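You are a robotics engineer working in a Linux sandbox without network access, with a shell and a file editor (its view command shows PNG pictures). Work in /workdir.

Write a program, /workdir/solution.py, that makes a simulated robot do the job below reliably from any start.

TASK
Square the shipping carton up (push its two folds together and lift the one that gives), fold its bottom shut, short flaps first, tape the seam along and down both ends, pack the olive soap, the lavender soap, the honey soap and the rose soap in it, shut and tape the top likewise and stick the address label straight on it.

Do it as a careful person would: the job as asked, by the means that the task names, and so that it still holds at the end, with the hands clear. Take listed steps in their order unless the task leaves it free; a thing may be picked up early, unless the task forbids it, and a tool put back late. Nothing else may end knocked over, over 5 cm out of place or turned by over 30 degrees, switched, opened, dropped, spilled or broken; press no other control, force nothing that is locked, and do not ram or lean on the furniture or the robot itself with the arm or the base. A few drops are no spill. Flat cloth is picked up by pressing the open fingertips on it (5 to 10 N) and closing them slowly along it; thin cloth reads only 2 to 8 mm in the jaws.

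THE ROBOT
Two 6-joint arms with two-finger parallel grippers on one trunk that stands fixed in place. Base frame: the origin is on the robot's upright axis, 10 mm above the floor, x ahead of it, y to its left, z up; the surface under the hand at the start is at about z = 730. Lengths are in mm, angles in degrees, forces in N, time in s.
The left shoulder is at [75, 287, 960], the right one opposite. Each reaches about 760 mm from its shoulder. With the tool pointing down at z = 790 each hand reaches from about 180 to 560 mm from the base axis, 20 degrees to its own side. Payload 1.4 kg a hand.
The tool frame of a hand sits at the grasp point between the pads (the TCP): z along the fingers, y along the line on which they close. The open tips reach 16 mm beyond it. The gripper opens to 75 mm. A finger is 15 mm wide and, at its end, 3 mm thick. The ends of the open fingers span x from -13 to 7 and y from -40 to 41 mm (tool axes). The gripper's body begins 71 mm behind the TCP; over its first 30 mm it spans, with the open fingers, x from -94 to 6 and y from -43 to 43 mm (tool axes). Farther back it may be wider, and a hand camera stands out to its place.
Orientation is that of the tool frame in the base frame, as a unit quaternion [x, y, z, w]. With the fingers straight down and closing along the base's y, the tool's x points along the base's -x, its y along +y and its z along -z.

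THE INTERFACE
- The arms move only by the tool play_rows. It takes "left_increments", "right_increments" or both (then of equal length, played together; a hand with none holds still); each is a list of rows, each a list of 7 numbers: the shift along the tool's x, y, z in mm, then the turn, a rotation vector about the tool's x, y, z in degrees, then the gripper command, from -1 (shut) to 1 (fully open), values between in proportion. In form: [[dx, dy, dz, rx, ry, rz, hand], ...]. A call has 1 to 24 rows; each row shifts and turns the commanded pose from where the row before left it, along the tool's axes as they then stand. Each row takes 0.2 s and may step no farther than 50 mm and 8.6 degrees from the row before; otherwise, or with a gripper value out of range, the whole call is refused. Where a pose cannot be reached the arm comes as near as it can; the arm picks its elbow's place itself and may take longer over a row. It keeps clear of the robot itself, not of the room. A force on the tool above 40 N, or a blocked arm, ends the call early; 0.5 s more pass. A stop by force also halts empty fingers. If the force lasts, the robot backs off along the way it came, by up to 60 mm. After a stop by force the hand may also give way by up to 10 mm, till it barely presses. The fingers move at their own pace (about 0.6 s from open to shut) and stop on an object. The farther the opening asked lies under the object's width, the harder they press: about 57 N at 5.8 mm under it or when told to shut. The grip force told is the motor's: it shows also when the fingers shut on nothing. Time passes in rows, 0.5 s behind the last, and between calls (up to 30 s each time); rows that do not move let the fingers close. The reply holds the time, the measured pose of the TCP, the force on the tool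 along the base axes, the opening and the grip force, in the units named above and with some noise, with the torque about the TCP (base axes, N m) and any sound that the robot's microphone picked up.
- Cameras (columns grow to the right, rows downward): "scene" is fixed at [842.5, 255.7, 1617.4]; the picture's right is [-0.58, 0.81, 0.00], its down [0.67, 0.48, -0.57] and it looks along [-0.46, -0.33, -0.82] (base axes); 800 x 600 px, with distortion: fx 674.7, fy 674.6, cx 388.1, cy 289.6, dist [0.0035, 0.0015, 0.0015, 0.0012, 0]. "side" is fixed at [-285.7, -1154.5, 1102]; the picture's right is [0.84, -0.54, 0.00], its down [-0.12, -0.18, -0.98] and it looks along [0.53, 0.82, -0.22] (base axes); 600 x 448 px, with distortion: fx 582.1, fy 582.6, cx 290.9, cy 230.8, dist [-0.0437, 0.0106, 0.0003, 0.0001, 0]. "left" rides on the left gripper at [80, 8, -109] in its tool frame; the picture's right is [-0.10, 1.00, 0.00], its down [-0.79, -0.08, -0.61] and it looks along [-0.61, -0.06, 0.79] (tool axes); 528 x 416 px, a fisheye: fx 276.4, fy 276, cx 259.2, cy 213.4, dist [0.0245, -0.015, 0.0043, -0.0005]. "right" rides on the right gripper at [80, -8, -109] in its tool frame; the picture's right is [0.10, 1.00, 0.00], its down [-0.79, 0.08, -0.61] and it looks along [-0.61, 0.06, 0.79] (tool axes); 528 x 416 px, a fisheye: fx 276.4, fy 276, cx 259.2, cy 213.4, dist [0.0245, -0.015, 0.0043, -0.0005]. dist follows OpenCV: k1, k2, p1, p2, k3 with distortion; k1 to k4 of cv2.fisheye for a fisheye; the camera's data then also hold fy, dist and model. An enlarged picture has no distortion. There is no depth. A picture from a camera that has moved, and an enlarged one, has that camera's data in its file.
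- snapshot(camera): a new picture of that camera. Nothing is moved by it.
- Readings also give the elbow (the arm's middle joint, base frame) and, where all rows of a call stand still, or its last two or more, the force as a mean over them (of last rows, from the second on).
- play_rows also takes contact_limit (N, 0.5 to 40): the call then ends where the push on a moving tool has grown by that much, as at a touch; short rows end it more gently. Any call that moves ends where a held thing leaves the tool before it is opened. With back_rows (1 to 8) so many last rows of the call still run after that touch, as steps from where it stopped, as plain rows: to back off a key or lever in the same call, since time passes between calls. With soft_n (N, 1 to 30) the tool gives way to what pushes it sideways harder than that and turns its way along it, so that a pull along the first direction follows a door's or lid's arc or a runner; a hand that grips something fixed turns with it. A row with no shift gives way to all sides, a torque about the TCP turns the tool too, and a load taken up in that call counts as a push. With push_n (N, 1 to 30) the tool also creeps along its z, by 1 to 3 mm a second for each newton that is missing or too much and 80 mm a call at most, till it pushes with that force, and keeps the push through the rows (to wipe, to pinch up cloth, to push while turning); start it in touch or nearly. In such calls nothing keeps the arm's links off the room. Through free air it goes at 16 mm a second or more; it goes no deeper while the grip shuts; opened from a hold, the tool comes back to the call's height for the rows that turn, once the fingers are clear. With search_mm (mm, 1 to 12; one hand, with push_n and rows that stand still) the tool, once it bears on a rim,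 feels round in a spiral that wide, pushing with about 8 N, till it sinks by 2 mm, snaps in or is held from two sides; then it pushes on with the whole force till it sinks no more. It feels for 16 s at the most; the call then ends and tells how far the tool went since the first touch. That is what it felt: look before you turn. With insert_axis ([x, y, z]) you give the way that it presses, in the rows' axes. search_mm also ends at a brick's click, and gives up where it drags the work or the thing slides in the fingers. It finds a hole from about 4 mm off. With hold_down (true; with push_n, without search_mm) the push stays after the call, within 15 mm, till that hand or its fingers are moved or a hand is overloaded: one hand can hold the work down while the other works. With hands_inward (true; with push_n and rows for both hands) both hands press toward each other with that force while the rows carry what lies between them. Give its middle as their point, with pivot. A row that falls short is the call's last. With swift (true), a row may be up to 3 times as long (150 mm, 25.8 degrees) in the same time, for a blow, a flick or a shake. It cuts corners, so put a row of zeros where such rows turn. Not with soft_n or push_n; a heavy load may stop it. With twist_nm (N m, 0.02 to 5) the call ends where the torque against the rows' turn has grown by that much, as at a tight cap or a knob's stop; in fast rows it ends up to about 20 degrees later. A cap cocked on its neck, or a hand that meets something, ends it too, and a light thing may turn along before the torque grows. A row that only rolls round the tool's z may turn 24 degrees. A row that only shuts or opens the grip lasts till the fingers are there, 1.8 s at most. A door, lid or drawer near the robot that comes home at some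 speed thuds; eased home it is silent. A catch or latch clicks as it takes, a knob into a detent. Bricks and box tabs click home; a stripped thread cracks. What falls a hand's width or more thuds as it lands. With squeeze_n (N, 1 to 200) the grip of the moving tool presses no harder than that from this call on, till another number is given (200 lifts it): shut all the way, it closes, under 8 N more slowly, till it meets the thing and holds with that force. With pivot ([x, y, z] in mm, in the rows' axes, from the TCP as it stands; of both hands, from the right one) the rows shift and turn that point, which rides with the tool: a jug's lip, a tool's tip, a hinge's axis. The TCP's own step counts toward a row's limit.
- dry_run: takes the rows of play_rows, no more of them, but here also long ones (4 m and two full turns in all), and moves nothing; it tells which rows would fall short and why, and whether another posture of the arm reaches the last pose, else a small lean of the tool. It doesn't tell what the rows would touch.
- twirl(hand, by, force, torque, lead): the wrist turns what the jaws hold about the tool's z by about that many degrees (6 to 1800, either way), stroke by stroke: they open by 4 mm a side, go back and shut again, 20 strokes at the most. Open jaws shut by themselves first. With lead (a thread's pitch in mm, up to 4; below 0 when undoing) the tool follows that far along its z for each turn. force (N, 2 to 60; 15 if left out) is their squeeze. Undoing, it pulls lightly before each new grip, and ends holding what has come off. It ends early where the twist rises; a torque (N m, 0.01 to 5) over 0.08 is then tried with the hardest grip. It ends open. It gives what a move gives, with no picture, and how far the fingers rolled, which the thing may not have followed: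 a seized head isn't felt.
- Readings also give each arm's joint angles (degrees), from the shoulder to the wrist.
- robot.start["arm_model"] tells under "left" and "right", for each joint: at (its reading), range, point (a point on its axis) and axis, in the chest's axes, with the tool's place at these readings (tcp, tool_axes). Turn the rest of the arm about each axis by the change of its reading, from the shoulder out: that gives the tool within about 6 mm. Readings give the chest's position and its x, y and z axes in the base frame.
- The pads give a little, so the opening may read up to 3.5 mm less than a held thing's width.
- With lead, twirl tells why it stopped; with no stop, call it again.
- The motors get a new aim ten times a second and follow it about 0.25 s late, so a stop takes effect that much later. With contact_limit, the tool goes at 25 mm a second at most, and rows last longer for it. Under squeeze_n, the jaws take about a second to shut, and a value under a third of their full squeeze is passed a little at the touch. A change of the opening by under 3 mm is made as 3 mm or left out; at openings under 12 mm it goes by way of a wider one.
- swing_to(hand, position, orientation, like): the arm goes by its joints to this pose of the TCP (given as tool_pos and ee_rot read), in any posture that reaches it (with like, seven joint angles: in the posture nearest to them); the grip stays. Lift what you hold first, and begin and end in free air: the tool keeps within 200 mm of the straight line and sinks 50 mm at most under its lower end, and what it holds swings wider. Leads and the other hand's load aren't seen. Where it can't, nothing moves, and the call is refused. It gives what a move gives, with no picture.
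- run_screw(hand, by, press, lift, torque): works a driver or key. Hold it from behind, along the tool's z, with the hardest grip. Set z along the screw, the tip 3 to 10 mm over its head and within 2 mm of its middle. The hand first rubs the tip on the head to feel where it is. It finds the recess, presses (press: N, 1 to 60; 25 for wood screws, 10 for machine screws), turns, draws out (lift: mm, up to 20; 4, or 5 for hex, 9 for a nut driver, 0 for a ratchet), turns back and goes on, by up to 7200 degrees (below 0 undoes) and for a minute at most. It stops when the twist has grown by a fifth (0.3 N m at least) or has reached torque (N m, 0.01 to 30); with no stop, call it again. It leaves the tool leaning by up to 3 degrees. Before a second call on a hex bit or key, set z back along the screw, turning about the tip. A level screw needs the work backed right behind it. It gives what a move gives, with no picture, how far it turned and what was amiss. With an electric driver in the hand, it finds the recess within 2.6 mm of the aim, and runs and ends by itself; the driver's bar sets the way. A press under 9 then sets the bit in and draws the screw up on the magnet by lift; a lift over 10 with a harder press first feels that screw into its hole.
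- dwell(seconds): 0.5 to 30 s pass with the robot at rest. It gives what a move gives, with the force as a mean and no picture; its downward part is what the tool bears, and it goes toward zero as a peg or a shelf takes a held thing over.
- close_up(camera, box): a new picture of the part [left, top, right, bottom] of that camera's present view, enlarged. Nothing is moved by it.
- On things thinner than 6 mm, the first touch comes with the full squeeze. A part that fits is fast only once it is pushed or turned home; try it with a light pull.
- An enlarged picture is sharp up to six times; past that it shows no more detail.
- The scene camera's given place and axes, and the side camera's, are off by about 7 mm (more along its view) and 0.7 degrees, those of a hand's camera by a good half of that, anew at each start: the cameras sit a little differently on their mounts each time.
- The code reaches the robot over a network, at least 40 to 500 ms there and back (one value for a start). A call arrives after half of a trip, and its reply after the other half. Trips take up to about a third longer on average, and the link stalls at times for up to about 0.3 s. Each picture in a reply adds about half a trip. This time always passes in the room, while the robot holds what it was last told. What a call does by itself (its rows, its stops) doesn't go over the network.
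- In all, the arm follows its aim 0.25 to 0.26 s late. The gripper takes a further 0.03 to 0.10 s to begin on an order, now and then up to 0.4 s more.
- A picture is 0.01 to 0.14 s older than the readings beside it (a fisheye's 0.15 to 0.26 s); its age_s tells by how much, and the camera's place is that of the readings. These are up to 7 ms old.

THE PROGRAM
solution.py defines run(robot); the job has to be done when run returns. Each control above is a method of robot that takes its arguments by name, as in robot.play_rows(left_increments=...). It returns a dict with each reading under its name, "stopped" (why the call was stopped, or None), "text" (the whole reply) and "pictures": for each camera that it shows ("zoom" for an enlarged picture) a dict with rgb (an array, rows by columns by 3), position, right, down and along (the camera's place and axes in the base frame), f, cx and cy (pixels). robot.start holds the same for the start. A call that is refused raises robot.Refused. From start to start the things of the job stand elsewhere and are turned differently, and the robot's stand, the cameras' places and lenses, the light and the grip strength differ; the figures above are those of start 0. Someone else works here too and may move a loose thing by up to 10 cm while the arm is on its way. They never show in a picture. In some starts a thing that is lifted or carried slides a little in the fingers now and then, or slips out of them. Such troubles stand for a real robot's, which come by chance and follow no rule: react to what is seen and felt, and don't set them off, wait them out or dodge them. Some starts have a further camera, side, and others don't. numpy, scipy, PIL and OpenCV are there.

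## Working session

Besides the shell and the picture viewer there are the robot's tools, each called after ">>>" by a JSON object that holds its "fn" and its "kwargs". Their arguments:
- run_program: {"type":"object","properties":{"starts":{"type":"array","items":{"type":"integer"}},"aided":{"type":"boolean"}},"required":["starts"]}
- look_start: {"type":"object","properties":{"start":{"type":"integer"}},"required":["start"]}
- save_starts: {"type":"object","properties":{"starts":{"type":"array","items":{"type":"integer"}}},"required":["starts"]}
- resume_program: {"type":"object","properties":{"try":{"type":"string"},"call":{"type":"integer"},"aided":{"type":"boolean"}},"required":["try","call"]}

Start 0 reads:
time_s: 0.0
left_tool_pos: [256.7, 90.7, 1007.5]
left_ee_rot: [0.003, 1.0, -0.004, -0.002]
left_wrist_force: [-1.6, 1.7, -0.2]
left_moment: [-0.01, 0.04, 0.02]
left_gripper_width: 74.9
left_finger_force: 0.0
left_joint angles: [40.8, 10.3, 0.0, 87.1, 82.4, 89.5, 40.4]
left_elbow: [110.9, 256.0, 1219.8]
right_tool_pos: [347.8, -186.0, 946.0]
right_ee_rot: [-0.002, 1.0, 0.004, 0.001]
right_wrist_force: [-1.1, 0.0, -0.1]
right_moment: [0.03, -0.01, 0.01]
right_gripper_width: 74.9
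right_finger_force: 0.1
right_joint angles: [18.8, 17.4, 0.0, 92.2, 70.2, 89.6, 18.5]
right_elbow: [153.9, -267.9, 1212.2]
chest position: [-0.1, -0.0, 960.1]
chest axes: [[1.0, 0.0, 0.0], [0.0, 1.0, 0.0], [0.0, 0.0, 1.0]]
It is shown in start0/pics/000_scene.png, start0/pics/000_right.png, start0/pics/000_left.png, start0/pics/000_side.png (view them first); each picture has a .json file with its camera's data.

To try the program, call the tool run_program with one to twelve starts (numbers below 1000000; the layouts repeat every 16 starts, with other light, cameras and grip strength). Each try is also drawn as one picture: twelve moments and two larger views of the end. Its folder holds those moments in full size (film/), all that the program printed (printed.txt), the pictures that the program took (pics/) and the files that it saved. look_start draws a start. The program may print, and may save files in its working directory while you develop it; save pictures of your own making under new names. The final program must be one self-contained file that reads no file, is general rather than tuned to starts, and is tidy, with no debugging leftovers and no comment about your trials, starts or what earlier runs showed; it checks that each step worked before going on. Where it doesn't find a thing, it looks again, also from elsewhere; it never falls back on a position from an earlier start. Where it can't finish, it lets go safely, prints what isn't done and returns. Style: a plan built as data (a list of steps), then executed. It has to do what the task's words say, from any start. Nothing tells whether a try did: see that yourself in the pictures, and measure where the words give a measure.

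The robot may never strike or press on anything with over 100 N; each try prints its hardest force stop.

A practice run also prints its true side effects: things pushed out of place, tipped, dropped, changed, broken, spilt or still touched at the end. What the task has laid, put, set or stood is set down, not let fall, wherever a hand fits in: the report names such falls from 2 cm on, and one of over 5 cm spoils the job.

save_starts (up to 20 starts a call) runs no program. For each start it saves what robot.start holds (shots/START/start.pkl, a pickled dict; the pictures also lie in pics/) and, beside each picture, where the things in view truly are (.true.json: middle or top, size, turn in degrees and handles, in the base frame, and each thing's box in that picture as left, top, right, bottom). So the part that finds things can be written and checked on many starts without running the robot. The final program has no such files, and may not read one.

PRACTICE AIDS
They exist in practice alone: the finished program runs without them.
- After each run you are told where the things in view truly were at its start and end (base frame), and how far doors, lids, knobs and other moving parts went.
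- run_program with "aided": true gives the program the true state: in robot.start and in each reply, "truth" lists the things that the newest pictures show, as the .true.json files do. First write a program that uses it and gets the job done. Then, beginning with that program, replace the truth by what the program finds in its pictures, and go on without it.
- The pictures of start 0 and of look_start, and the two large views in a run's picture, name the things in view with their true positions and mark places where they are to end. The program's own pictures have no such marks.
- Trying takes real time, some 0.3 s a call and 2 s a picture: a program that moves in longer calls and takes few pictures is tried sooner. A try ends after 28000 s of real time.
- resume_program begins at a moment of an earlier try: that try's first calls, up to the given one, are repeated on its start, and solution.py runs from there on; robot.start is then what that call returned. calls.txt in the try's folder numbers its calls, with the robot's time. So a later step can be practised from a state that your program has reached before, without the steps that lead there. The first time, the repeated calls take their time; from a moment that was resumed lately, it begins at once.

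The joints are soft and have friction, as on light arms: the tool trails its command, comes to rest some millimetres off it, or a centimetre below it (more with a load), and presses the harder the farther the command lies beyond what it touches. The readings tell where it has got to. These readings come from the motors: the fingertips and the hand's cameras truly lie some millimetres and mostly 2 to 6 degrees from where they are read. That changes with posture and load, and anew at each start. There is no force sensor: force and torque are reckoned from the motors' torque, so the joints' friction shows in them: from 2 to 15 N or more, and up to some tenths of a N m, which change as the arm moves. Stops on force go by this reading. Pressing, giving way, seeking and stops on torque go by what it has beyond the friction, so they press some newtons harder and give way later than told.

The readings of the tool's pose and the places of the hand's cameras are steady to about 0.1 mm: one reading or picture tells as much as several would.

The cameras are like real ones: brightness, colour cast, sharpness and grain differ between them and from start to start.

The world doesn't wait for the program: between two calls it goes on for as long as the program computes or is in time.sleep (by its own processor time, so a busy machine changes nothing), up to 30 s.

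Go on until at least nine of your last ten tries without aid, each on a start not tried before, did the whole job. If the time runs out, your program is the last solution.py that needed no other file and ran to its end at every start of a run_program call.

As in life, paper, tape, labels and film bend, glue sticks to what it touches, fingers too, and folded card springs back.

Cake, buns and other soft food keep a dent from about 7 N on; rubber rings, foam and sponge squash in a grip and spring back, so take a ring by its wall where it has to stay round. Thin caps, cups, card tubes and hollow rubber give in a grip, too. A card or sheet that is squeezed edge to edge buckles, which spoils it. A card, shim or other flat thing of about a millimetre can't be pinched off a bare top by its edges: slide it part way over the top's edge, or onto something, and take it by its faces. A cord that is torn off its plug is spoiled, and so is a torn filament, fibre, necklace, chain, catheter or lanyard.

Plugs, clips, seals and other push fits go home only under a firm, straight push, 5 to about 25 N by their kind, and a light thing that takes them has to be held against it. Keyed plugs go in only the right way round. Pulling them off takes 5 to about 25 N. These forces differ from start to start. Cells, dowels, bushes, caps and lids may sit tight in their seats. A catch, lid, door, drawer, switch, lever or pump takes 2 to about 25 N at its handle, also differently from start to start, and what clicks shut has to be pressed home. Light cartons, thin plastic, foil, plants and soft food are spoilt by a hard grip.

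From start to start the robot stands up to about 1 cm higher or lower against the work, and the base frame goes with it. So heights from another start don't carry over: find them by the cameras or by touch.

```bash
cd /workdir; ls -laR . | head -60; cat start0/pics/*.json; nproc; free -g; python3 -V
```

```text
.:
total 16
drwxr-xr-x  4 agent agent 4096 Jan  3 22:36 .
drwxr-xr-x 22 root  root  4096 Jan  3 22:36 ..
drwxr-xr-x  2 agent agent 4096 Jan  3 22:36 pics
drwxr-xr-x  3 agent agent 4096 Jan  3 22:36 start0

./pics:
total 8
drwxr-xr-x 2 agent agent 4096 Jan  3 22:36 .
drwxr-xr-x 4 agent agent 4096 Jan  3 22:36 ..

./start0:
total 12
drwxr-xr-x 3 agent agent 4096 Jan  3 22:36 .
drwxr-xr-x 4 agent agent 4096 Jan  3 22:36 ..
drwxr-xr-x 2 agent agent 4096 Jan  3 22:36 pics

./start0/pics:
total 1644
drwxr-xr-x 2 agent agent   4096 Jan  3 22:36 .
drwxr-xr-x 3 agent agent   4096 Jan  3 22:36 ..
-rw-r--r-- 1 agent agent    274 Jan  1  1970 000_left.json
-rw-r--r-- 1 agent agent 359113 Jan  1  1970 000_left.png
-rw-r--r-- 1 agent agent    271 Jan  1  1970 000_right.json
-rw-r--r-- 1 agent agent 318508 Jan  1  1970 000_right.png
-rw-r--r-- 1 agent agent    273 Jan  1  1970 000_scene.json
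-rw-r--r-- 1 agent agent 641278 Jan  1  1970 000_scene.png
-rw-r--r-- 1 agent agent    276 Jan  1  1970 000_side.json
-rw-r--r-- 1 agent agent 335193 Jan  1  1970 000_side.png
{"position": [176.7, 100.0, 1117.4], "right": [0.1038, 0.9946, -0.0094], "down": [0.7881, -0.0765, 0.6107], "along": [0.6067, -0.0708, -0.7919], "f": 276.4, "cx": 259.2, "cy": 213.4, "fy": 276.0, "dist": [0.0245, -0.015, 0.0043, -0.0005], "model": "fisheye", "age_s": 0.187}{"position": [267.8, -196.1, 1054.7], "right": [-0.1018, 0.9948, 0.0083], "down": [0.7857, 0.0752, 0.614], "along": [0.6102, 0.069, -0.7892], "f": 276.4, "cx": 259.2, "cy": 213.4, "fy": 276.0, "dist": [0.0245, -0.015, 0.0043, -0.0005], "model": "fisheye", "age_s": 0.217}{"position": [842.5, 255.7, 1617.4], "right": [-0.5816, 0.8135, 0.0], "down": [0.6684, 0.4778, -0.5701], "along": [-0.4638, -0.3315, -0.8216], "f": 674.7, "cx": 388.1, "cy": 289.6, "fy": 674.6, "dist": [0.0035, 0.0015, 0.0015, 0.0012, 0], "model": "radial", "age_s": 0.107}{"position": [-285.7, -1154.5, 1102.0], "right": [0.8419, -0.5397, 0.0], "down": [-0.1162, -0.1813, -0.9765], "along": [0.527, 0.8221, -0.2153], "f": 582.1, "cx": 290.9, "cy": 230.8, "fy": 582.6, "dist": [-0.0437, 0.0106, 0.0003, 0.0001, 0], "model": "radial", "age_s": 0.094}2
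               total        used        free      shared  buff/cache   available
Mem:               3           0           3           0           0           3
Swap:              0           0           0
Python 3.13.15
```

View /workdir/start0/pics/000_scene.png

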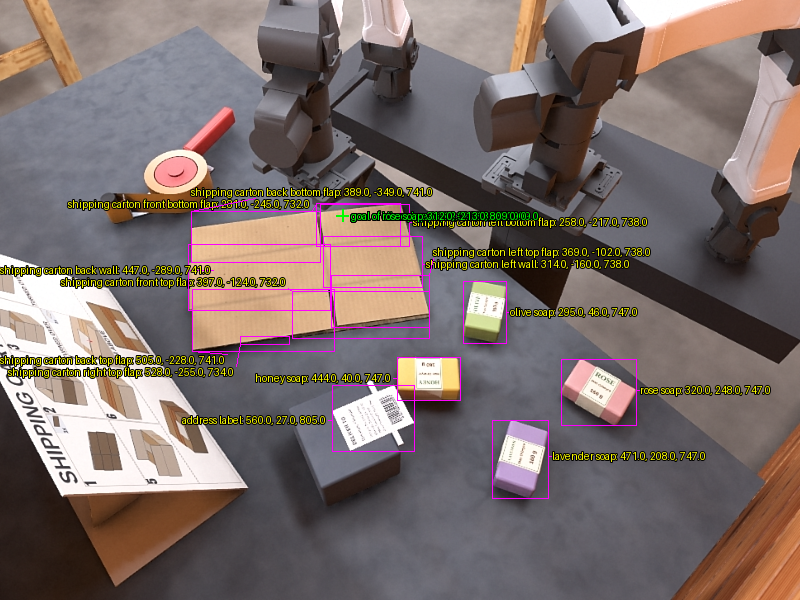

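View /workdir/start0/pics/000_right.png

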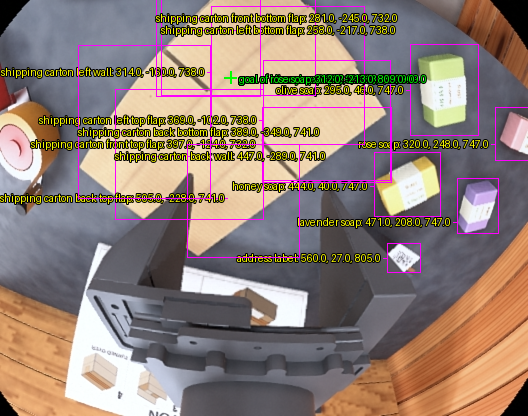

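View /workdir/start0/pics/000_left.png

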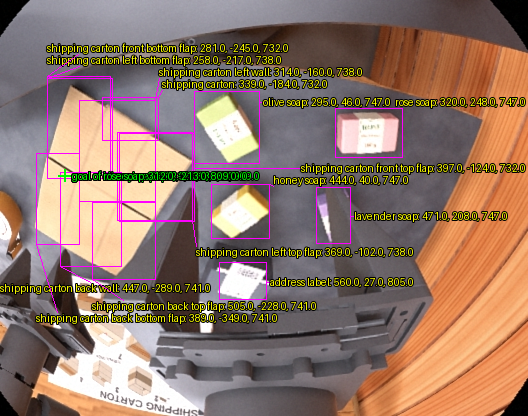

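View /workdir/start0/pics/000_side.png

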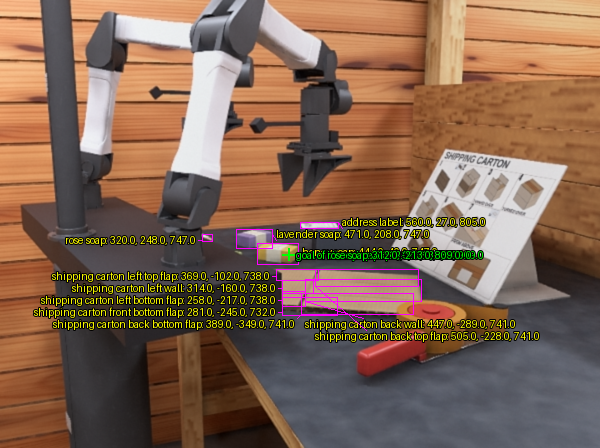

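>>> {"fn": "save_starts", "kwargs": {"starts": [0,1,2,3,4,5,6,7,8,9,10,11,12,13,14,15]}}

```text
shots/0: start.pkl, pics/000_scene.true.json, pics/000_right.true.json, pics/000_left.true.json, pics/000_side.true.json
shots/1: start.pkl, pics/000_scene.true.json, pics/000_right.true.json, pics/000_left.true.json, pics/000_side.true.json
shots/2: start.pkl, pics/000_scene.true.json, pics/000_right.true.json, pics/000_left.true.json, pics/000_side.true.json
shots/3: start.pkl, pics/000_scene.true.json, pics/000_right.true.json, pics/000_left.true.json, pics/000_side.true.json
shots/4: start.pkl, pics/000_scene.true.json, pics/000_right.true.json, pics/000_left.true.json, pics/000_side.true.json
shots/5: start.pkl, pics/000_scene.true.json, pics/000_right.true.json, pics/000_left.true.json, pics/000_side.true.json
shots/6: start.pkl, pics/000_scene.true.json, pics/000_right.true.json, pics/000_left.true.json, pics/000_side.true.json
shots/7: start.pkl, pics/000_scene.true.json, pics/000_right.true.json, pics/000_left.true.json, pics/000_side.true.json
shots/8: start.pkl, pics/000_scene.true.json, pics/000_right.true.json, pics/000_left.true.json, pics/000_side.true.json
shots/9: start.pkl, pics/000_scene.true.json, pics/000_right.true.json, pics/000_left.true.json, pics/000_side.true.json
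shots/10: start.pkl, pics/000_scene.true.json, pics/000_right.true.json, pics/000_left.true.json, pics/000_side.true.json
shots/11: start.pkl, pics/000_scene.true.json, pics/000_right.true.json, pics/000_left.true.json, pics/000_side.true.json
shots/12: start.pkl, pics/000_scene.true.json, pics/000_right.true.json, pics/000_left.true.json, pics/000_side.true.json
shots/13: start.pkl, pics/000_scene.true.json, pics/000_right.true.json, pics/000_left.true.json, pics/000_side.true.json
shots/14: start.pkl, pics/000_scene.true.json, pics/000_right.true.json, pics/000_left.true.json, pics/000_side.true.json
shots/15: start.pkl, pics/000_scene.true.json, pics/000_right.true.json, pics/000_left.true.json, pics/000_side.true.json
```

```bash
cd /workdir; ls shots/0 shots/0/pics; cat shots/0/pics/000_scene.true.json; echo; python3 -c "
import pickle
d=pickle.load(open('shots/0/start.pkl','rb'))
for k,v in d.items():
    if k=='pictures':
        for c,p in v.items(): print(c,{a:(b if a!='rgb' else b.shape) for a,b in p.items()})
    else: print(k,':',v)
"; pip list 2>/dev/null
```

```text
shots/0:
pics
start.pkl

shots/0/pics:
000_left.json
000_left.png
000_left.true.json
000_right.json
000_right.png
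000_right.true.json
000_scene.json
000_scene.png
000_scene.true.json
000_side.json
000_side.png
000_side.true.json
{"time_s": 0.0, "things": [{"name": "shipping carton", "centre": [339.0, -184.0, 732.0], "size": [220.0, 91.0, 4.0], "yaw": -44.0, "tilt": 0, "foot_top_z": [730.0, 734.0]}, {"name": "olive soap", "centre": [295.0, 46.0, 747.0], "size": [88.0, 53.0, 33.0], "yaw": -157.0, "tilt": 0, "foot_top_z": [730.0, 763.0], "box": [463, 281, 506, 343]}, {"name": "shipping carton inside", "top": [312.0, -213.0, 809.0], "size": [208.0, 138.0], "yaw": -44.0}, {"name": "lavender soap", "centre": [471.0, 208.0, 747.0], "size": [88.0, 53.0, 33.0], "yaw": -164.0, "tilt": 0, "foot_top_z": [730.0, 763.0], "box": [492, 420, 548, 498]}, {"name": "honey soap", "centre": [444.0, 40.0, 747.0], "size": [88.0, 53.0, 33.0], "yaw": -55.0, "tilt": 0, "foot_top_z": [730.0, 763.0], "box": [397, 357, 460, 400]}, {"name": "rose soap", "centre": [320.0, 248.0, 747.0], "size": [88.0, 53.0, 33.0], "yaw": 90.0, "tilt": 0, "foot_top_z": [730.0, 763.0], "box": [561, 359, 636, 425]}, {"name": "address label", "centre": [560.0, 27.0, 805.0], "size": [60.0, 90.0, 0.0], "yaw": -119.0, "tilt": 0, "foot_top_z": [804.0, 806.0], "box": [332, 385, 414, 451]}, {"name": "shipping carton left wall", "centre": [314.0, -160.0, 738.0], "moves": "turns", "axis": [-0.7, -0.72, 0.0], "pivot": [368.0, -212.0, 739.0], "now": 2.0, "shut_open": [90.0, 0.0], "box": [323, 236, 422, 287]}, {"name": "shipping carton left top flap", "centre": [369.0, -102.0, 738.0], "handles": [[390.0, -81.0, 738.0]], "moves": "turns", "axis": [-0.72, 0.69, -0.03], "pivot": [343.0, -130.0, 738.0], "now": 0.0, "shut_open": [90.0, 0.0], "box": [331, 275, 429, 327]}, {"name": "shipping carton left bottom flap", "centre": [258.0, -217.0, 738.0], "handles":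 [[255.0, -255.0, 739.0]], "moves": "turns", "axis": [0.72, -0.69, 0.03], "pivot": [285.0, -190.0, 738.0], "now": 0.0, "shut_open": [90.0, 0.0], "box": [320, 204, 409, 246]}, {"name": "shipping carton front top flap", "centre": [397.0, -124.0, 732.0], "handles": [[418.0, -103.0, 732.0]], "moves": "turns", "axis": [0.72, -0.7, 0.0], "pivot": [371.0, -151.0, 732.0], "now": 0.0, "shut_open": [90.0, 0.0], "box": [292, 291, 429, 338]}, {"name": "shipping carton front bottom flap", "centre": [281.0, -245.0, 732.0], "handles": [[235.0, -241.0, 732.0]], "moves": "turns", "axis": [-0.72, 0.7, 0.0], "pivot": [307.0, -217.0, 732.0], "now": 0.0, "shut_open": [90.0, 0.0], "box": [316, 203, 400, 246]}, {"name": "shipping carton back wall", "centre": [447.0, -289.0, 741.0], "moves": "turns", "axis": [-0.7, -0.72, 0.0], "pivot": [526.0, -365.0, 739.0], "now": 178.0, "shut_open": [90.0, 0.0], "box": [188, 244, 330, 310]}, {"name": "shipping carton back top flap", "centre": [505.0, -228.0, 741.0], "handles": [[526.0, -207.0, 741.0]], "moves": "turns", "axis": [-0.72, 0.7, 0.0], "pivot": [479.0, -256.0, 741.0], "now": 0.0, "shut_open": [90.0, 0.0], "box": [192, 289, 334, 351]}, {"name": "shipping carton back bottom flap", "centre": [389.0, -349.0, 741.0], "handles": [[394.0, -395.0, 741.0]], "moves": "turns", "axis": [0.72, -0.7, 0.0], "pivot": [415.0, -321.0, 741.0], "now": 0.0, "shut_open": [90.0, 0.0], "box": [191, 211, 320, 262]}, {"name": "shipping carton right top flap", "centre": [528.0, -255.0, 734.0], "handles": [[548.0, -234.0, 734.0]], "moves": "turns", "axis": [0.72, -0.69, 0.03], "pivot": [501.0, -283.0, 734.0], "now": -0.0, "shut_open": [90.0, 0.0], "box": [240, 336, 289, 344]}]}
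stopped : None
text : time_s: 0.0
left_tool_pos: [256.7, 90.7, 1007.5]
left_ee_rot: [0.003, 1.0, -0.004, -0.002]
left_wrist_force: [-1.6, 1.7, -0.2]
left_moment: [-0.01, 0.04, 0.02]
left_gripper_width: 74.9
left_finger_force: 0.0
left_joint angles: [40.8, 10.3, 0.0, 87.1, 82.4, 89.5, 40.4]
left_elbow: [110.9, 256.0, 1219.8]
right_tool_pos: [347.8, -186.0, 946.0]
right_ee_rot: [-0.002, 1.0, 0.004, 0.001]
right_wrist_force: [-1.1, 0.0, -0.1]
right_moment: [0.03, -0.01, 0.01]
right_gripper_width: 74.9
right_finger_force: 0.1
right_joint angles: [18.8, 17.4, 0.0, 92.2, 70.2, 89.6, 18.5]
right_elbow: [153.9, -267.9, 1212.2]
chest position: [-0.1, -0.0, 960.1]
chest axes: [[1.0, 0.0, 0.0], [0.0, 1.0, 0.0], [0.0, 0.0, 1.0]]
time_s : 0.0
left_tool_pos : [256.7, 90.7, 1007.5]
left_ee_rot : [0.003, 1.0, -0.004, -0.002]
left_wrist_force : [-1.6, 1.7, -0.2]
left_moment : [-0.01, 0.04, 0.02]
left_gripper_width : 74.9
left_finger_force : 0.0
left_joint angles : [40.8, 10.3, 0.0, 87.1, 82.4, 89.5, 40.4]
left_elbow : [110.9, 256.0, 1219.8]
right_tool_pos : [347.8, -186.0, 946.0]
right_ee_rot : [-0.002, 1.0, 0.004, 0.001]
right_wrist_force : [-1.1, 0.0, -0.1]
right_moment : [0.03, -0.01, 0.01]
right_gripper_width : 74.9
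right_finger_force : 0.1
right_joint angles : [18.8, 17.4, 0.0, 92.2, 70.2, 89.6, 18.5]
right_elbow : [153.9, -267.9, 1212.2]
chest position : [-0.1, -0.0, 960.1]
chest axes : [[1.0, 0.0, 0.0], [0.0, 1.0, 0.0], [0.0, 0.0, 1.0]]
scene {'position': array([ 842.5,  255.7, 1617.4]), 'right': array([-0.5816,  0.8135,  0.    ]), 'down': array([ 0.6684,  0.4778, -0.5701]), 'along': array([-0.4638, -0.3315, -0.8216]), 'f': 674.7, 'cx': 388.1, 'cy': 289.6, 'fy': 674.6, 'dist': array([0.0035, 0.0015, 0.0015, 0.0012, 0.    ]), 'model': 'radial', 'age_s': 0.107, 'rgb': (600, 800, 3)}
right {'position': array([ 267.8, -196.1, 1054.7]), 'right': array([-0.1018,  0.9948,  0.0083]), 'down': array([0.7857, 0.0752, 0.614 ]), 'along': array([ 0.6102,  0.069 , -0.7892]), 'f': 276.4, 'cx': 259.2, 'cy': 213.4, 'fy': 276.0, 'dist': array([ 0.0245, -0.015 ,  0.0043, -0.0005]), 'model': 'fisheye', 'age_s': 0.217, 'rgb': (416, 528, 3)}
left {'position': array([ 176.7,  100. , 1117.4]), 'right': array([ 0.1038,  0.9946, -0.0094]), 'down': array([ 0.7881, -0.0765,  0.6107]), 'along': array([ 0.6067, -0.0708, -0.7919]), 'f': 276.4, 'cx': 259.2, 'cy': 213.4, 'fy': 276.0, 'dist': array([ 0.0245, -0.015 ,  0.0043, -0.0005]), 'model': 'fisheye', 'age_s': 0.187, 'rgb': (416, 528, 3)}
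side {'position': array([ -285.7, -1154.5,  1102. ]), 'right': array([ 0.8419, -0.5397,  0.    ]), 'down': array([-0.1162, -0.1813, -0.9765]), 'along': array([ 0.527 ,  0.8221, -0.2153]), 'f': 582.1, 'cx': 290.9, 'cy': 230.8, 'fy': 582.6, 'dist': array([-0.0437,  0.0106,  0.0003,  0.0001,  0.    ]), 'model': 'radial', 'age_s': 0.094, 'rgb': (448, 600, 3)}
arm_model : {'left': {'at': [40.75, 10.32, 0.0, 87.09, 82.36, 89.49, 40.39], 'range': [[-148.0, 173.0], [-88.0, 118.0], [0.0, 0.0], [2.0, 175.0], [-88.0, 88.0], [2.0, 178.0], [-118.0, 118.0]], 'point': [[60.0, 300.0, -40.9], [75.1, 286.9, 0.0], [75.1, 286.9, 0.0], [111.0, 256.0, 259.7], [300.9, 92.4, 287.6], [331.0, 66.4, 213.8], [301.0, 91.9, 178.3]], 'axis': [[0.0, 0.0, -1.0], [0.6528, 0.7575, 0.0], [0.0, 0.0, 0.0], [0.6528, 0.7575, 0.0], [0.6528, 0.7575, 0.0], [0.7575, -0.6528, 0.004], [0.0028, 0.0094, 1.0]], 'slides': [False, False, False, False, False, False, False], 'tcp': [256.7, 90.9, 47.5], 'tool_axes': [[-1.0, 0.0063, 0.0028], [0.0063, 0.9999, -0.0094], [-0.0028, -0.0094, -1.0]]}, 'right': {'at': [18.79, 17.4, 0.0, 92.19, 70.16, 89.56, 18.54], 'range': [[-148.0, 173.0], [-88.0, 118.0], [0.0, 0.0], [2.0, 175.0], [-88.0, 88.0], [2.0, 178.0], [-118.0, 118.0]], 'point': [[60.0, -300.0, -40.9], [78.9, -293.5, 0.0], [78.9, -293.5, 0.0], [153.6, -268.1, 251.9], [391.2, -187.3, 226.3], [428.9, -174.5, 152.5], [391.6, -186.9, 117.0]], 'axis': [[0.0, 0.0, 1.0], [-0.322, 0.9467, 0.0], [0.0, 0.0, 0.0], [-0.322, 0.9467, 0.0], [-0.322, 0.9467, 0.0], [-0.9467, -0.322, -0.0043], [0.0016, 0.0087, -1.0]], 'slides': [False, False, False, False, False, False, False], 'tcp': [347.8, -186.0, -14.1], 'tool_axes': [[-1.0, -0.0042, -0.0016], [-0.0042, 1.0, 0.0087], [0.0016, 0.0087, -1.0]]}}
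```

```bash
cd /workdir; mkdir -p dev; python3 -c "
from PIL import Image
for k in range(2):
    W=Image.new('RGB',(1600,1200*1))
    ims=[Image.open(f'shots/{i}/pics/000_scene.png').resize((533,400)) for i in range(k*8,k*8+8)]
    for i,im in enumerate(ims): W.paste(im,((i%3)*533,(i//3)*400))
    W.save(f'dev/all{k}.png')
"
```

```text
(no output)
```

View /workdir/dev/all0.png

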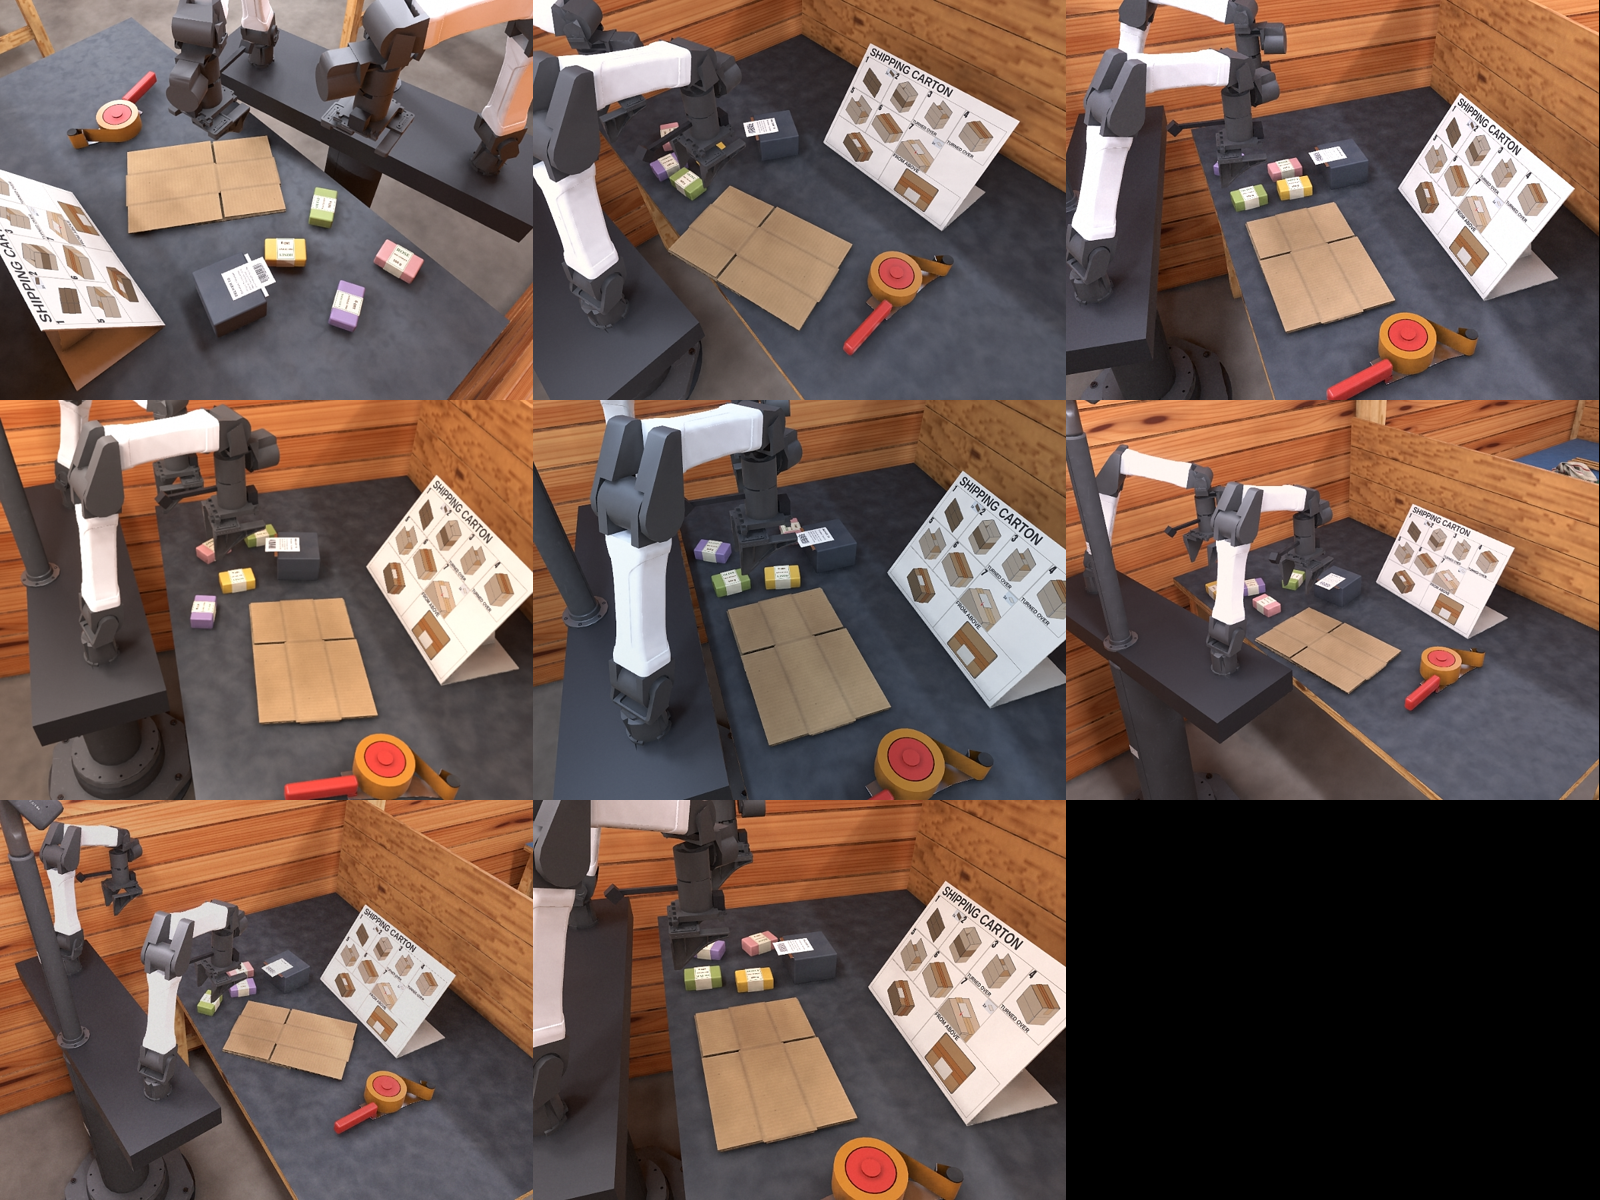

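View /workdir/dev/all1.png

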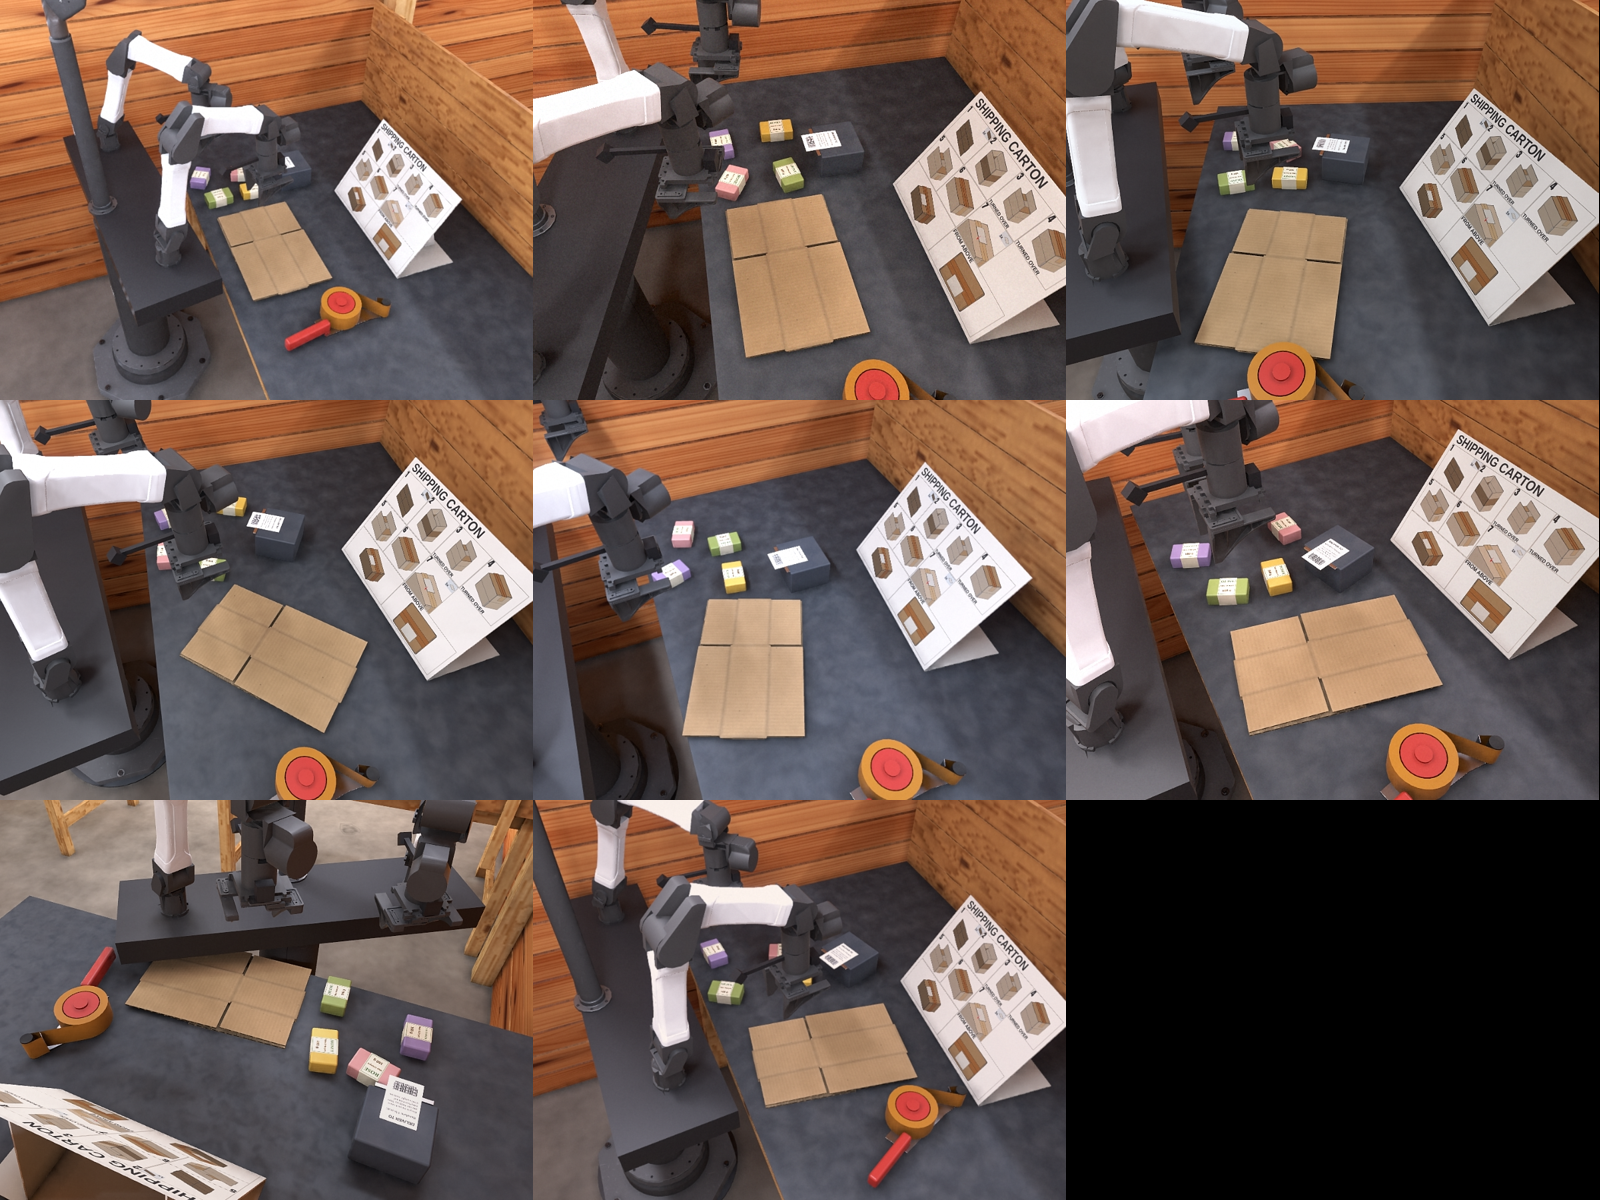

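```bash
cd /workdir; python3 -c "
import json,pickle
for i in range(16):
    T={}
    for c in ['scene','left','right','side']:
        try:
            for t in json.load(open(f'shots/{i}/pics/000_{c}.true.json'))['things']: T.setdefault(t['name'],t)
        except Exception as e: print(e)
    d=pickle.load(open(f'shots/{i}/start.pkl','rb'))
    print('---',i,d['pictures']['scene']['position'],d['pictures']['scene']['f'],d['pictures']['side']['position'],d['left_tool_pos'],d['right_tool_pos'],d['chest position'])
    for n,t in T.items():
        if 'flap' in n or 'wall' in n: continue
        print('  ',n,t.get('centre',t.get('top')),t['size'],t['yaw'],t.get('foot_top_z'))
"
cat > solution.py <<'E'
def run(robot):
    for box in [(430,60,740,350),(470,80,610,190),(580,120,730,240),(440,130,600,260),(510,210,650,350),(450,360,650,540),(540,370,640,440),(300,150,410,250),(330,440,460,510),(190,340,290,410)]:
        robot.close_up(camera='scene',box=list(box))
E
```

```text
--- 0 [ 842.5  255.7 1617.4] 674.7 [ -285.7 -1154.5  1102. ] [256.7, 90.7, 1007.5] [347.8, -186.0, 946.0] [-0.1, -0.0, 960.1]
   shipping carton [339.0, -184.0, 732.0] [220.0, 91.0, 4.0] -44.0 [730.0, 734.0]
   olive soap [295.0, 46.0, 747.0] [88.0, 53.0, 33.0] -157.0 [730.0, 763.0]
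   shipping carton inside [312.0, -213.0, 809.0] [208.0, 138.0] -44.0 None
   lavender soap [471.0, 208.0, 747.0] [88.0, 53.0, 33.0] -164.0 [730.0, 763.0]
   honey soap [444.0, 40.0, 747.0] [88.0, 53.0, 33.0] -55.0 [730.0, 763.0]
   rose soap [320.0, 248.0, 747.0] [88.0, 53.0, 33.0] 90.0 [730.0, 763.0]
   address label [560.0, 27.0, 805.0] [60.0, 90.0, 0.0] -119.0 [804.0, 806.0]
--- 1 [  88.4 -757.  1557.2] 600.1 [ -126.8 -1693.3  1380.9] [268.8, 46.5, 953.4] [334.0, -209.6, 953.1] [-0.1, -0.1, 960.0]
   shipping carton [369.0, -261.0, 739.0] [220.0, 91.0, 4.0] -77.0 [737.0, 741.0]
   olive soap [380.0, -52.0, 754.0] [88.0, 53.0, 33.0] -85.0 [737.0, 770.0]
   shipping carton inside [331.0, -270.0, 816.0] [208.0, 138.0] -77.0 None
   lavender soap [382.0, 39.0, 754.0] [88.0, 53.0, 33.0] -7.0 [737.0, 770.0]
   honey soap [490.0, -16.0, 754.0] [88.0, 53.0, 33.0] -8.0 [737.0, 770.0]
   rose soap [453.0, 138.0, 754.0] [88.0, 53.0, 33.0] -119.0 [737.0, 770.0]
   address label [627.0, -72.0, 812.0] [60.0, 90.0, 0.0] -121.0 [812.0, 813.0]
--- 2 [  360.7 -1090.4  1639.7] 820.0 [ -48.6 -772.6 1183.4] [382.1, 203.8, 955.5] [324.8, -82.8, 955.6] [0.1, -0.2, 959.9]
   shipping carton [495.0, -113.0, 742.0] [220.0, 91.0, 4.0] -82.0 [740.0, 743.0]
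   olive soap [378.0, 62.0, 756.0] [88.0, 53.0, 33.0] 11.0 [740.0, 773.0]
   shipping carton inside [456.0, -119.0, 818.0] [208.0, 138.0] -82.0 None
   lavender soap [336.0, 229.0, 756.0] [88.0, 53.0, 33.0] -124.0 [740.0, 773.0]
   honey soap [502.0, 80.0, 756.0] [88.0, 53.0, 33.0] 4.0 [740.0, 773.0]
   rose soap [489.0, 169.0, 756.0] [88.0, 53.0, 33.0] 10.0 [740.0, 773.0]
   address label [604.0, 130.0, 815.0] [60.0, 90.0, 0.0] -82.0 [814.0, 816.0]
   label feeder [641.0, 136.0, 777.0] [120.0, 118.0, 75.0] -82.0 [740.0, 815.0]
--- 3 [  116.8 -1106.8  1680.1] 820.0 [ -291.  -1535.4  1511.8] [269.5, 52.0, 967.7] [322.5, -228.0, 1020.5] [-0.0, -0.1, 959.9]
   olive soap [543.0, 121.0, 747.0] [88.0, 53.0, 33.0] 179.0 [731.0, 764.0]
   shipping carton inside [476.0, -257.0, 809.0] [208.0, 138.0] -105.0 None
   lavender soap [307.0, -134.0, 747.0] [88.0, 53.0, 33.0] -113.0 [731.0, 764.0]
   honey soap [420.0, -49.0, 747.0] [88.0, 53.0, 33.0] 175.0 [731.0, 764.0]
   rose soap [399.0, 103.0, 747.0] [88.0, 53.0, 33.0] 24.0 [731.0, 764.0]
   address label [560.0, -14.0, 806.0] [60.0, 90.0, 0.0] -110.0 [805.0, 807.0]
   label feeder [595.0, -27.0, 768.0] [120.0, 118.0, 75.0] -110.0 [731.0, 806.0]
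--- 4 [ 178.3 -722.6 1487.3] 656.4 [ -157.4 -1462.7  1593.3] [328.8, 218.3, 980.7] [266.1, -67.0, 984.1] [0.0, 0.0, 960.1]
   shipping carton [359.0, -79.0, 744.0] [220.0, 91.0, 4.0] -89.0 [742.0, 746.0]
   olive soap [266.0, 109.0, 759.0] [88.0, 53.0, 33.0] 4.0 [742.0, 775.0]
   shipping carton inside [320.0, -80.0, 821.0] [208.0, 138.0] -89.0 None
   lavender soap [244.0, 250.0, 759.0] [88.0, 53.0, 33.0] -32.0 [742.0, 775.0]
   honey soap [393.0, 88.0, 759.0] [88.0, 53.0, 33.0] 168.0 [742.0, 775.0]
   rose soap [474.0, 269.0, 759.0] [88.0, 53.0, 33.0] 86.0 [742.0, 775.0]
   address label [498.0, 149.0, 817.0] [60.0, 90.0, 0.0] -89.0 [816.0, 818.0]
   label feeder [536.0, 150.0, 780.0] [120.0, 118.0, 75.0] -89.0 [742.0, 817.0]
--- 5 [ -606.4 -1178.1  1727.6] 820.0 [ -178.3 -1228.6  1262. ] [269.8, 35.2, 965.8] [343.7, -280.3, 965.3] [-0.0, -0.0, 960.1]
   shipping carton [401.0, -272.0, 752.0] [220.0, 91.0, 4.0] -91.0 [750.0, 753.0]
   olive soap [611.0, -16.0, 766.0] [88.0, 53.0, 33.0] 19.0 [750.0, 783.0]
   shipping carton inside [361.0, -271.0, 828.0] [208.0, 138.0] -91.0 None
   lavender soap [478.0, 59.0, 766.0] [88.0, 53.0, 33.0] -28.0 [750.0, 783.0]
   honey soap [386.0, 126.0, 766.0] [88.0, 53.0, 33.0] -104.0 [750.0, 783.0]
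   rose soap [430.0, -64.0, 766.0] [88.0, 53.0, 33.0] -99.0 [750.0, 783.0]
   address label [609.0, -186.0, 825.0] [60.0, 90.0, 0.0] -88.0 [824.0, 826.0]
--- 6 [ -263.4 -1166.9  1936.6] 820.0 [ 145.7 -842.2 1272.5] [270.3, 448.1, 948.3] [310.4, -126.6, 951.8] [0.2, -0.0, 960.2]
   shipping carton [485.0, -192.0, 738.0] [220.0, 91.0, 4.0] -54.0 [736.0, 740.0]
   olive soap [400.0, 18.0, 753.0] [88.0, 53.0, 33.0] 35.0 [736.0, 769.0]
   shipping carton inside [453.0, -216.0, 815.0] [208.0, 138.0] -54.0 None
   lavender soap [531.0, 22.0, 753.0] [88.0, 53.0, 33.0] -22.0 [736.0, 769.0]
   honey soap [545.0, 196.0, 753.0] [88.0, 53.0, 33.0] -164.0 [736.0, 769.0]
   rose soap [573.0, 100.0, 753.0] [88.0, 53.0, 33.0] -12.0 [736.0, 769.0]
   address label [650.0, -15.0, 811.0] [60.0, 90.0, 0.0] -88.0 [810.0, 812.0]
--- 7 [ 288.1 -778.8 1388.6] 671.6 [   60.2 -1617.2  1158. ] [378.1, 281.5, 949.0] [270.6, -33.2, 949.5] [-0.1, 0.0, 959.9]
   shipping carton [412.0, -76.0, 735.0] [220.0, 91.0, 4.0] -89.0 [733.0, 737.0]
   olive soap [323.0, 152.0, 750.0] [88.0, 53.0, 33.0] 177.0 [733.0, 766.0]
   shipping carton inside [372.0, -76.0, 812.0] [208.0, 138.0] -89.0 None
   lavender soap [348.0, 287.0, 750.0] [88.0, 53.0, 33.0] -26.0 [733.0, 766.0]
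   honey soap [444.0, 115.0, 750.0] [88.0, 53.0, 33.0] -3.0 [733.0, 766.0]
   rose soap [493.0, 283.0, 750.0] [88.0, 53.0, 33.0] -161.0 [733.0, 766.0]
   address label [551.0, 151.0, 808.0] [60.0, 90.0, 0.0] -89.0 [808.0, 809.0]
   label feeder [589.0, 152.0, 771.0] [120.0, 118.0, 75.0] -89.0 [733.0, 808.0]
--- 8 [ -186.5 -1336.6  1973.1] 820.0 [   80.  -1006.9  1152.7] [272.5, 34.6, 959.2] [343.1, -269.8, 959.1] [0.2, -0.2, 960.0]
   shipping carton [393.0, -225.0, 745.0] [220.0, 91.0, 4.0] -97.0 [743.0, 747.0]
   olive soap [328.0, -25.0, 760.0] [88.0, 53.0, 33.0] -4.0 [743.0, 776.0]
   shipping carton inside [354.0, -220.0, 822.0] [208.0, 138.0] -97.0 None
   lavender soap [314.0, 105.0, 760.0] [88.0, 53.0, 33.0] 53.0 [743.0, 776.0]
   honey soap [452.0, -41.0, 760.0] [88.0, 53.0, 33.0] -11.0 [743.0, 776.0]
   rose soap [459.0, 60.0, 760.0] [88.0, 53.0, 33.0] -23.0 [743.0, 776.0]
   address label [564.0, -20.0, 818.0] [60.0, 90.0, 0.0] -97.0 [818.0, 819.0]
--- 9 [ 503.5 -534.5 1582.2] 667.9 [  62.3 -692.  1211.7] [275.0, 283.5, 1008.5] [272.0, -14.6, 964.1] [0.1, 0.0, 960.1]
   olive soap [471.0, 233.0, 764.0] [88.0, 53.0, 33.0] -67.0 [748.0, 781.0]
   shipping carton inside [427.0, 37.0, 826.0] [208.0, 138.0] -77.0 None
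   lavender soap [287.0, 339.0, 764.0] [88.0, 53.0, 33.0] -73.0 [748.0, 781.0]
   honey soap [432.0, 400.0, 764.0] [88.0, 53.0, 33.0] 10.0 [748.0, 781.0]
   rose soap [332.0, 203.0, 764.0] [88.0, 53.0, 33.0] -107.0 [748.0, 781.0]
   address label [553.0, 299.0, 823.0] [60.0, 90.0, 0.0] -77.0 [822.0, 824.0]
--- 10 [ 257.4 -894.6 1444.2] 653.4 [ -187.6 -1632.   1427.1] [268.3, 54.8, 996.9] [333.7, -210.5, 952.8] [0.1, 0.2, 960.1]
   olive soap [323.0, 4.0, 754.0] [88.0, 53.0, 33.0] 177.0 [737.0, 770.0]
   shipping carton inside [362.0, -228.0, 816.0] [208.0, 138.0] -115.0 None
   lavender soap [365.0, 193.0, 754.0] [88.0, 53.0, 33.0] 164.0 [737.0, 770.0]
   honey soap [459.0, -22.0, 754.0] [88.0, 53.0, 33.0] 159.0 [737.0, 770.0]
   rose soap [482.0, 115.0, 754.0] [88.0, 53.0, 33.0] 111.0 [737.0, 770.0]
   address label [583.0, 9.0, 812.0] [60.0, 90.0, 0.0] -120.0 [811.0, 813.0]
--- 11 [ 270.4 -757.4 1577.8] 612.7 [  -40.4 -1299.4  1148.8] [261.1, 84.2, 1016.4] [328.1, -218.4, 947.0] [0.0, -0.0, 959.9]
   shipping carton [442.0, -265.0, 733.0] [220.0, 91.0, 4.0] -53.0 [731.0, 735.0]
   olive soap [426.0, -40.0, 748.0] [88.0, 53.0, 33.0] 149.0 [731.0, 764.0]
   shipping carton inside [411.0, -289.0, 810.0] [208.0, 138.0] -53.0 None
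   lavender soap [389.0, 200.0, 748.0] [88.0, 53.0, 33.0] -176.0 [731.0, 764.0]
   honey soap [569.0, 176.0, 748.0] [88.0, 53.0, 33.0] 146.0 [731.0, 764.0]
   rose soap [340.0, 56.0, 748.0] [88.0, 53.0, 33.0] -107.0 [731.0, 764.0]
   address label [612.0, 9.0, 806.0] [60.0, 90.0, 0.0] -130.0 [806.0, 807.0]
--- 12 [ 359.2 -711.2 1546.5] 627.0 [   58.7 -1187.9  1207.5] [248.0, 475.9, 989.5] [304.5, -136.3, 985.5] [-0.0, -0.1, 959.8]
   olive soap [591.0, 196.0, 752.0] [88.0, 53.0, 33.0] 173.0 [735.0, 768.0]
   shipping carton inside [508.0, -110.0, 814.0] [208.0, 138.0] -116.0 None
   lavender soap [419.0, 137.0, 752.0] [88.0, 53.0, 33.0] 16.0 [735.0, 768.0]
   honey soap [568.0, 60.0, 752.0] [88.0, 53.0, 33.0] 77.0 [735.0, 768.0]
   rose soap [496.0, 291.0, 752.0] [88.0, 53.0, 33.0] 67.0 [735.0, 768.0]
   address label [704.0, 11.0, 810.0] [60.0, 90.0, 0.0] -95.0 [809.0, 811.0]
--- 13 [ 213.5 -764.8 1509.3] 708.7 [ -179.7 -1176.1  1195.4] [316.3, 108.5, 965.3] [298.4, -148.9, 1029.8] [0.0, 0.2, 960.0]
   shipping carton [392.0, -241.0, 751.0] [220.0, 91.0, 4.0] -9.0 [749.0, 753.0]
   olive soap [334.0, -3.0, 766.0] [88.0, 53.0, 33.0] -22.0 [749.0, 782.0]
   shipping carton inside [386.0, -280.0, 828.0] [208.0, 138.0] -9.0 None
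   lavender soap [289.0, 152.0, 766.0] [88.0, 53.0, 33.0] -20.0 [749.0, 782.0]
   honey soap [448.0, -3.0, 766.0] [88.0, 53.0, 33.0] -97.0 [749.0, 782.0]
   rose soap [529.0, 157.0, 766.0] [88.0, 53.0, 33.0] 97.0 [749.0, 782.0]
   address label [555.0, -39.0, 824.0] [60.0, 90.0, 0.0] -71.0 [824.0, 825.0]
   label feeder [591.0, -27.0, 787.0] [120.0, 118.0, 75.0] -71.0 [749.0, 824.0]
--- 14 [ 956.9 -250.2 1513.3] 688.1 [ 269.3  -14.7 1795.3] [304.5, 136.2, 965.0] [297.2, -151.5, 1011.6] [-0.1, 0.0, 960.0]
   shipping carton [264.0, -144.0, 751.0] [220.0, 91.0, 4.0] -117.0 [749.0, 753.0]
   olive soap [309.0, 34.0, 766.0] [88.0, 53.0, 33.0] 154.0 [749.0, 782.0]
   shipping carton inside [229.0, -126.0, 828.0] [208.0, 138.0] -117.0 None
   lavender soap [445.0, 166.0, 766.0] [88.0, 53.0, 33.0] -27.0 [749.0, 782.0]
   honey soap [448.0, -31.0, 766.0] [88.0, 53.0, 33.0] -17.0 [749.0, 782.0]
   rose soap [511.0, 50.0, 766.0] [88.0, 53.0, 33.0] -135.0 [749.0, 782.0]
   address label [611.0, 55.0, 824.0] [60.0, 90.0, 0.0] -121.0 [823.0, 825.0]
--- 15 [   27.  -1011.2  1804. ] 820.0 [   80. -1007.  1151.] [270.2, 48.6, 973.7] [321.6, -269.8, 950.4] [0.1, -0.0, 960.0]
   shipping carton [371.0, -282.0, 737.0] [220.0, 91.0, 4.0] -12.0 [735.0, 738.0]
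   olive soap [279.0, -11.0, 751.0] [88.0, 53.0, 33.0] -34.0 [735.0, 768.0]
   shipping carton inside [363.0, -321.0, 813.0] [208.0, 138.0] -12.0 None
   lavender soap [301.0, 153.0, 751.0] [88.0, 53.0, 33.0] 93.0 [735.0, 768.0]
   honey soap [473.0, -40.0, 751.0] [88.0, 53.0, 33.0] -30.0 [735.0, 768.0]
   rose soap [486.0, 67.0, 751.0] [88.0, 53.0, 33.0] -26.0 [735.0, 768.0]
   address label [592.0, -61.0, 810.0] [60.0, 90.0, 0.0] -75.0 [809.0, 811.0]
```

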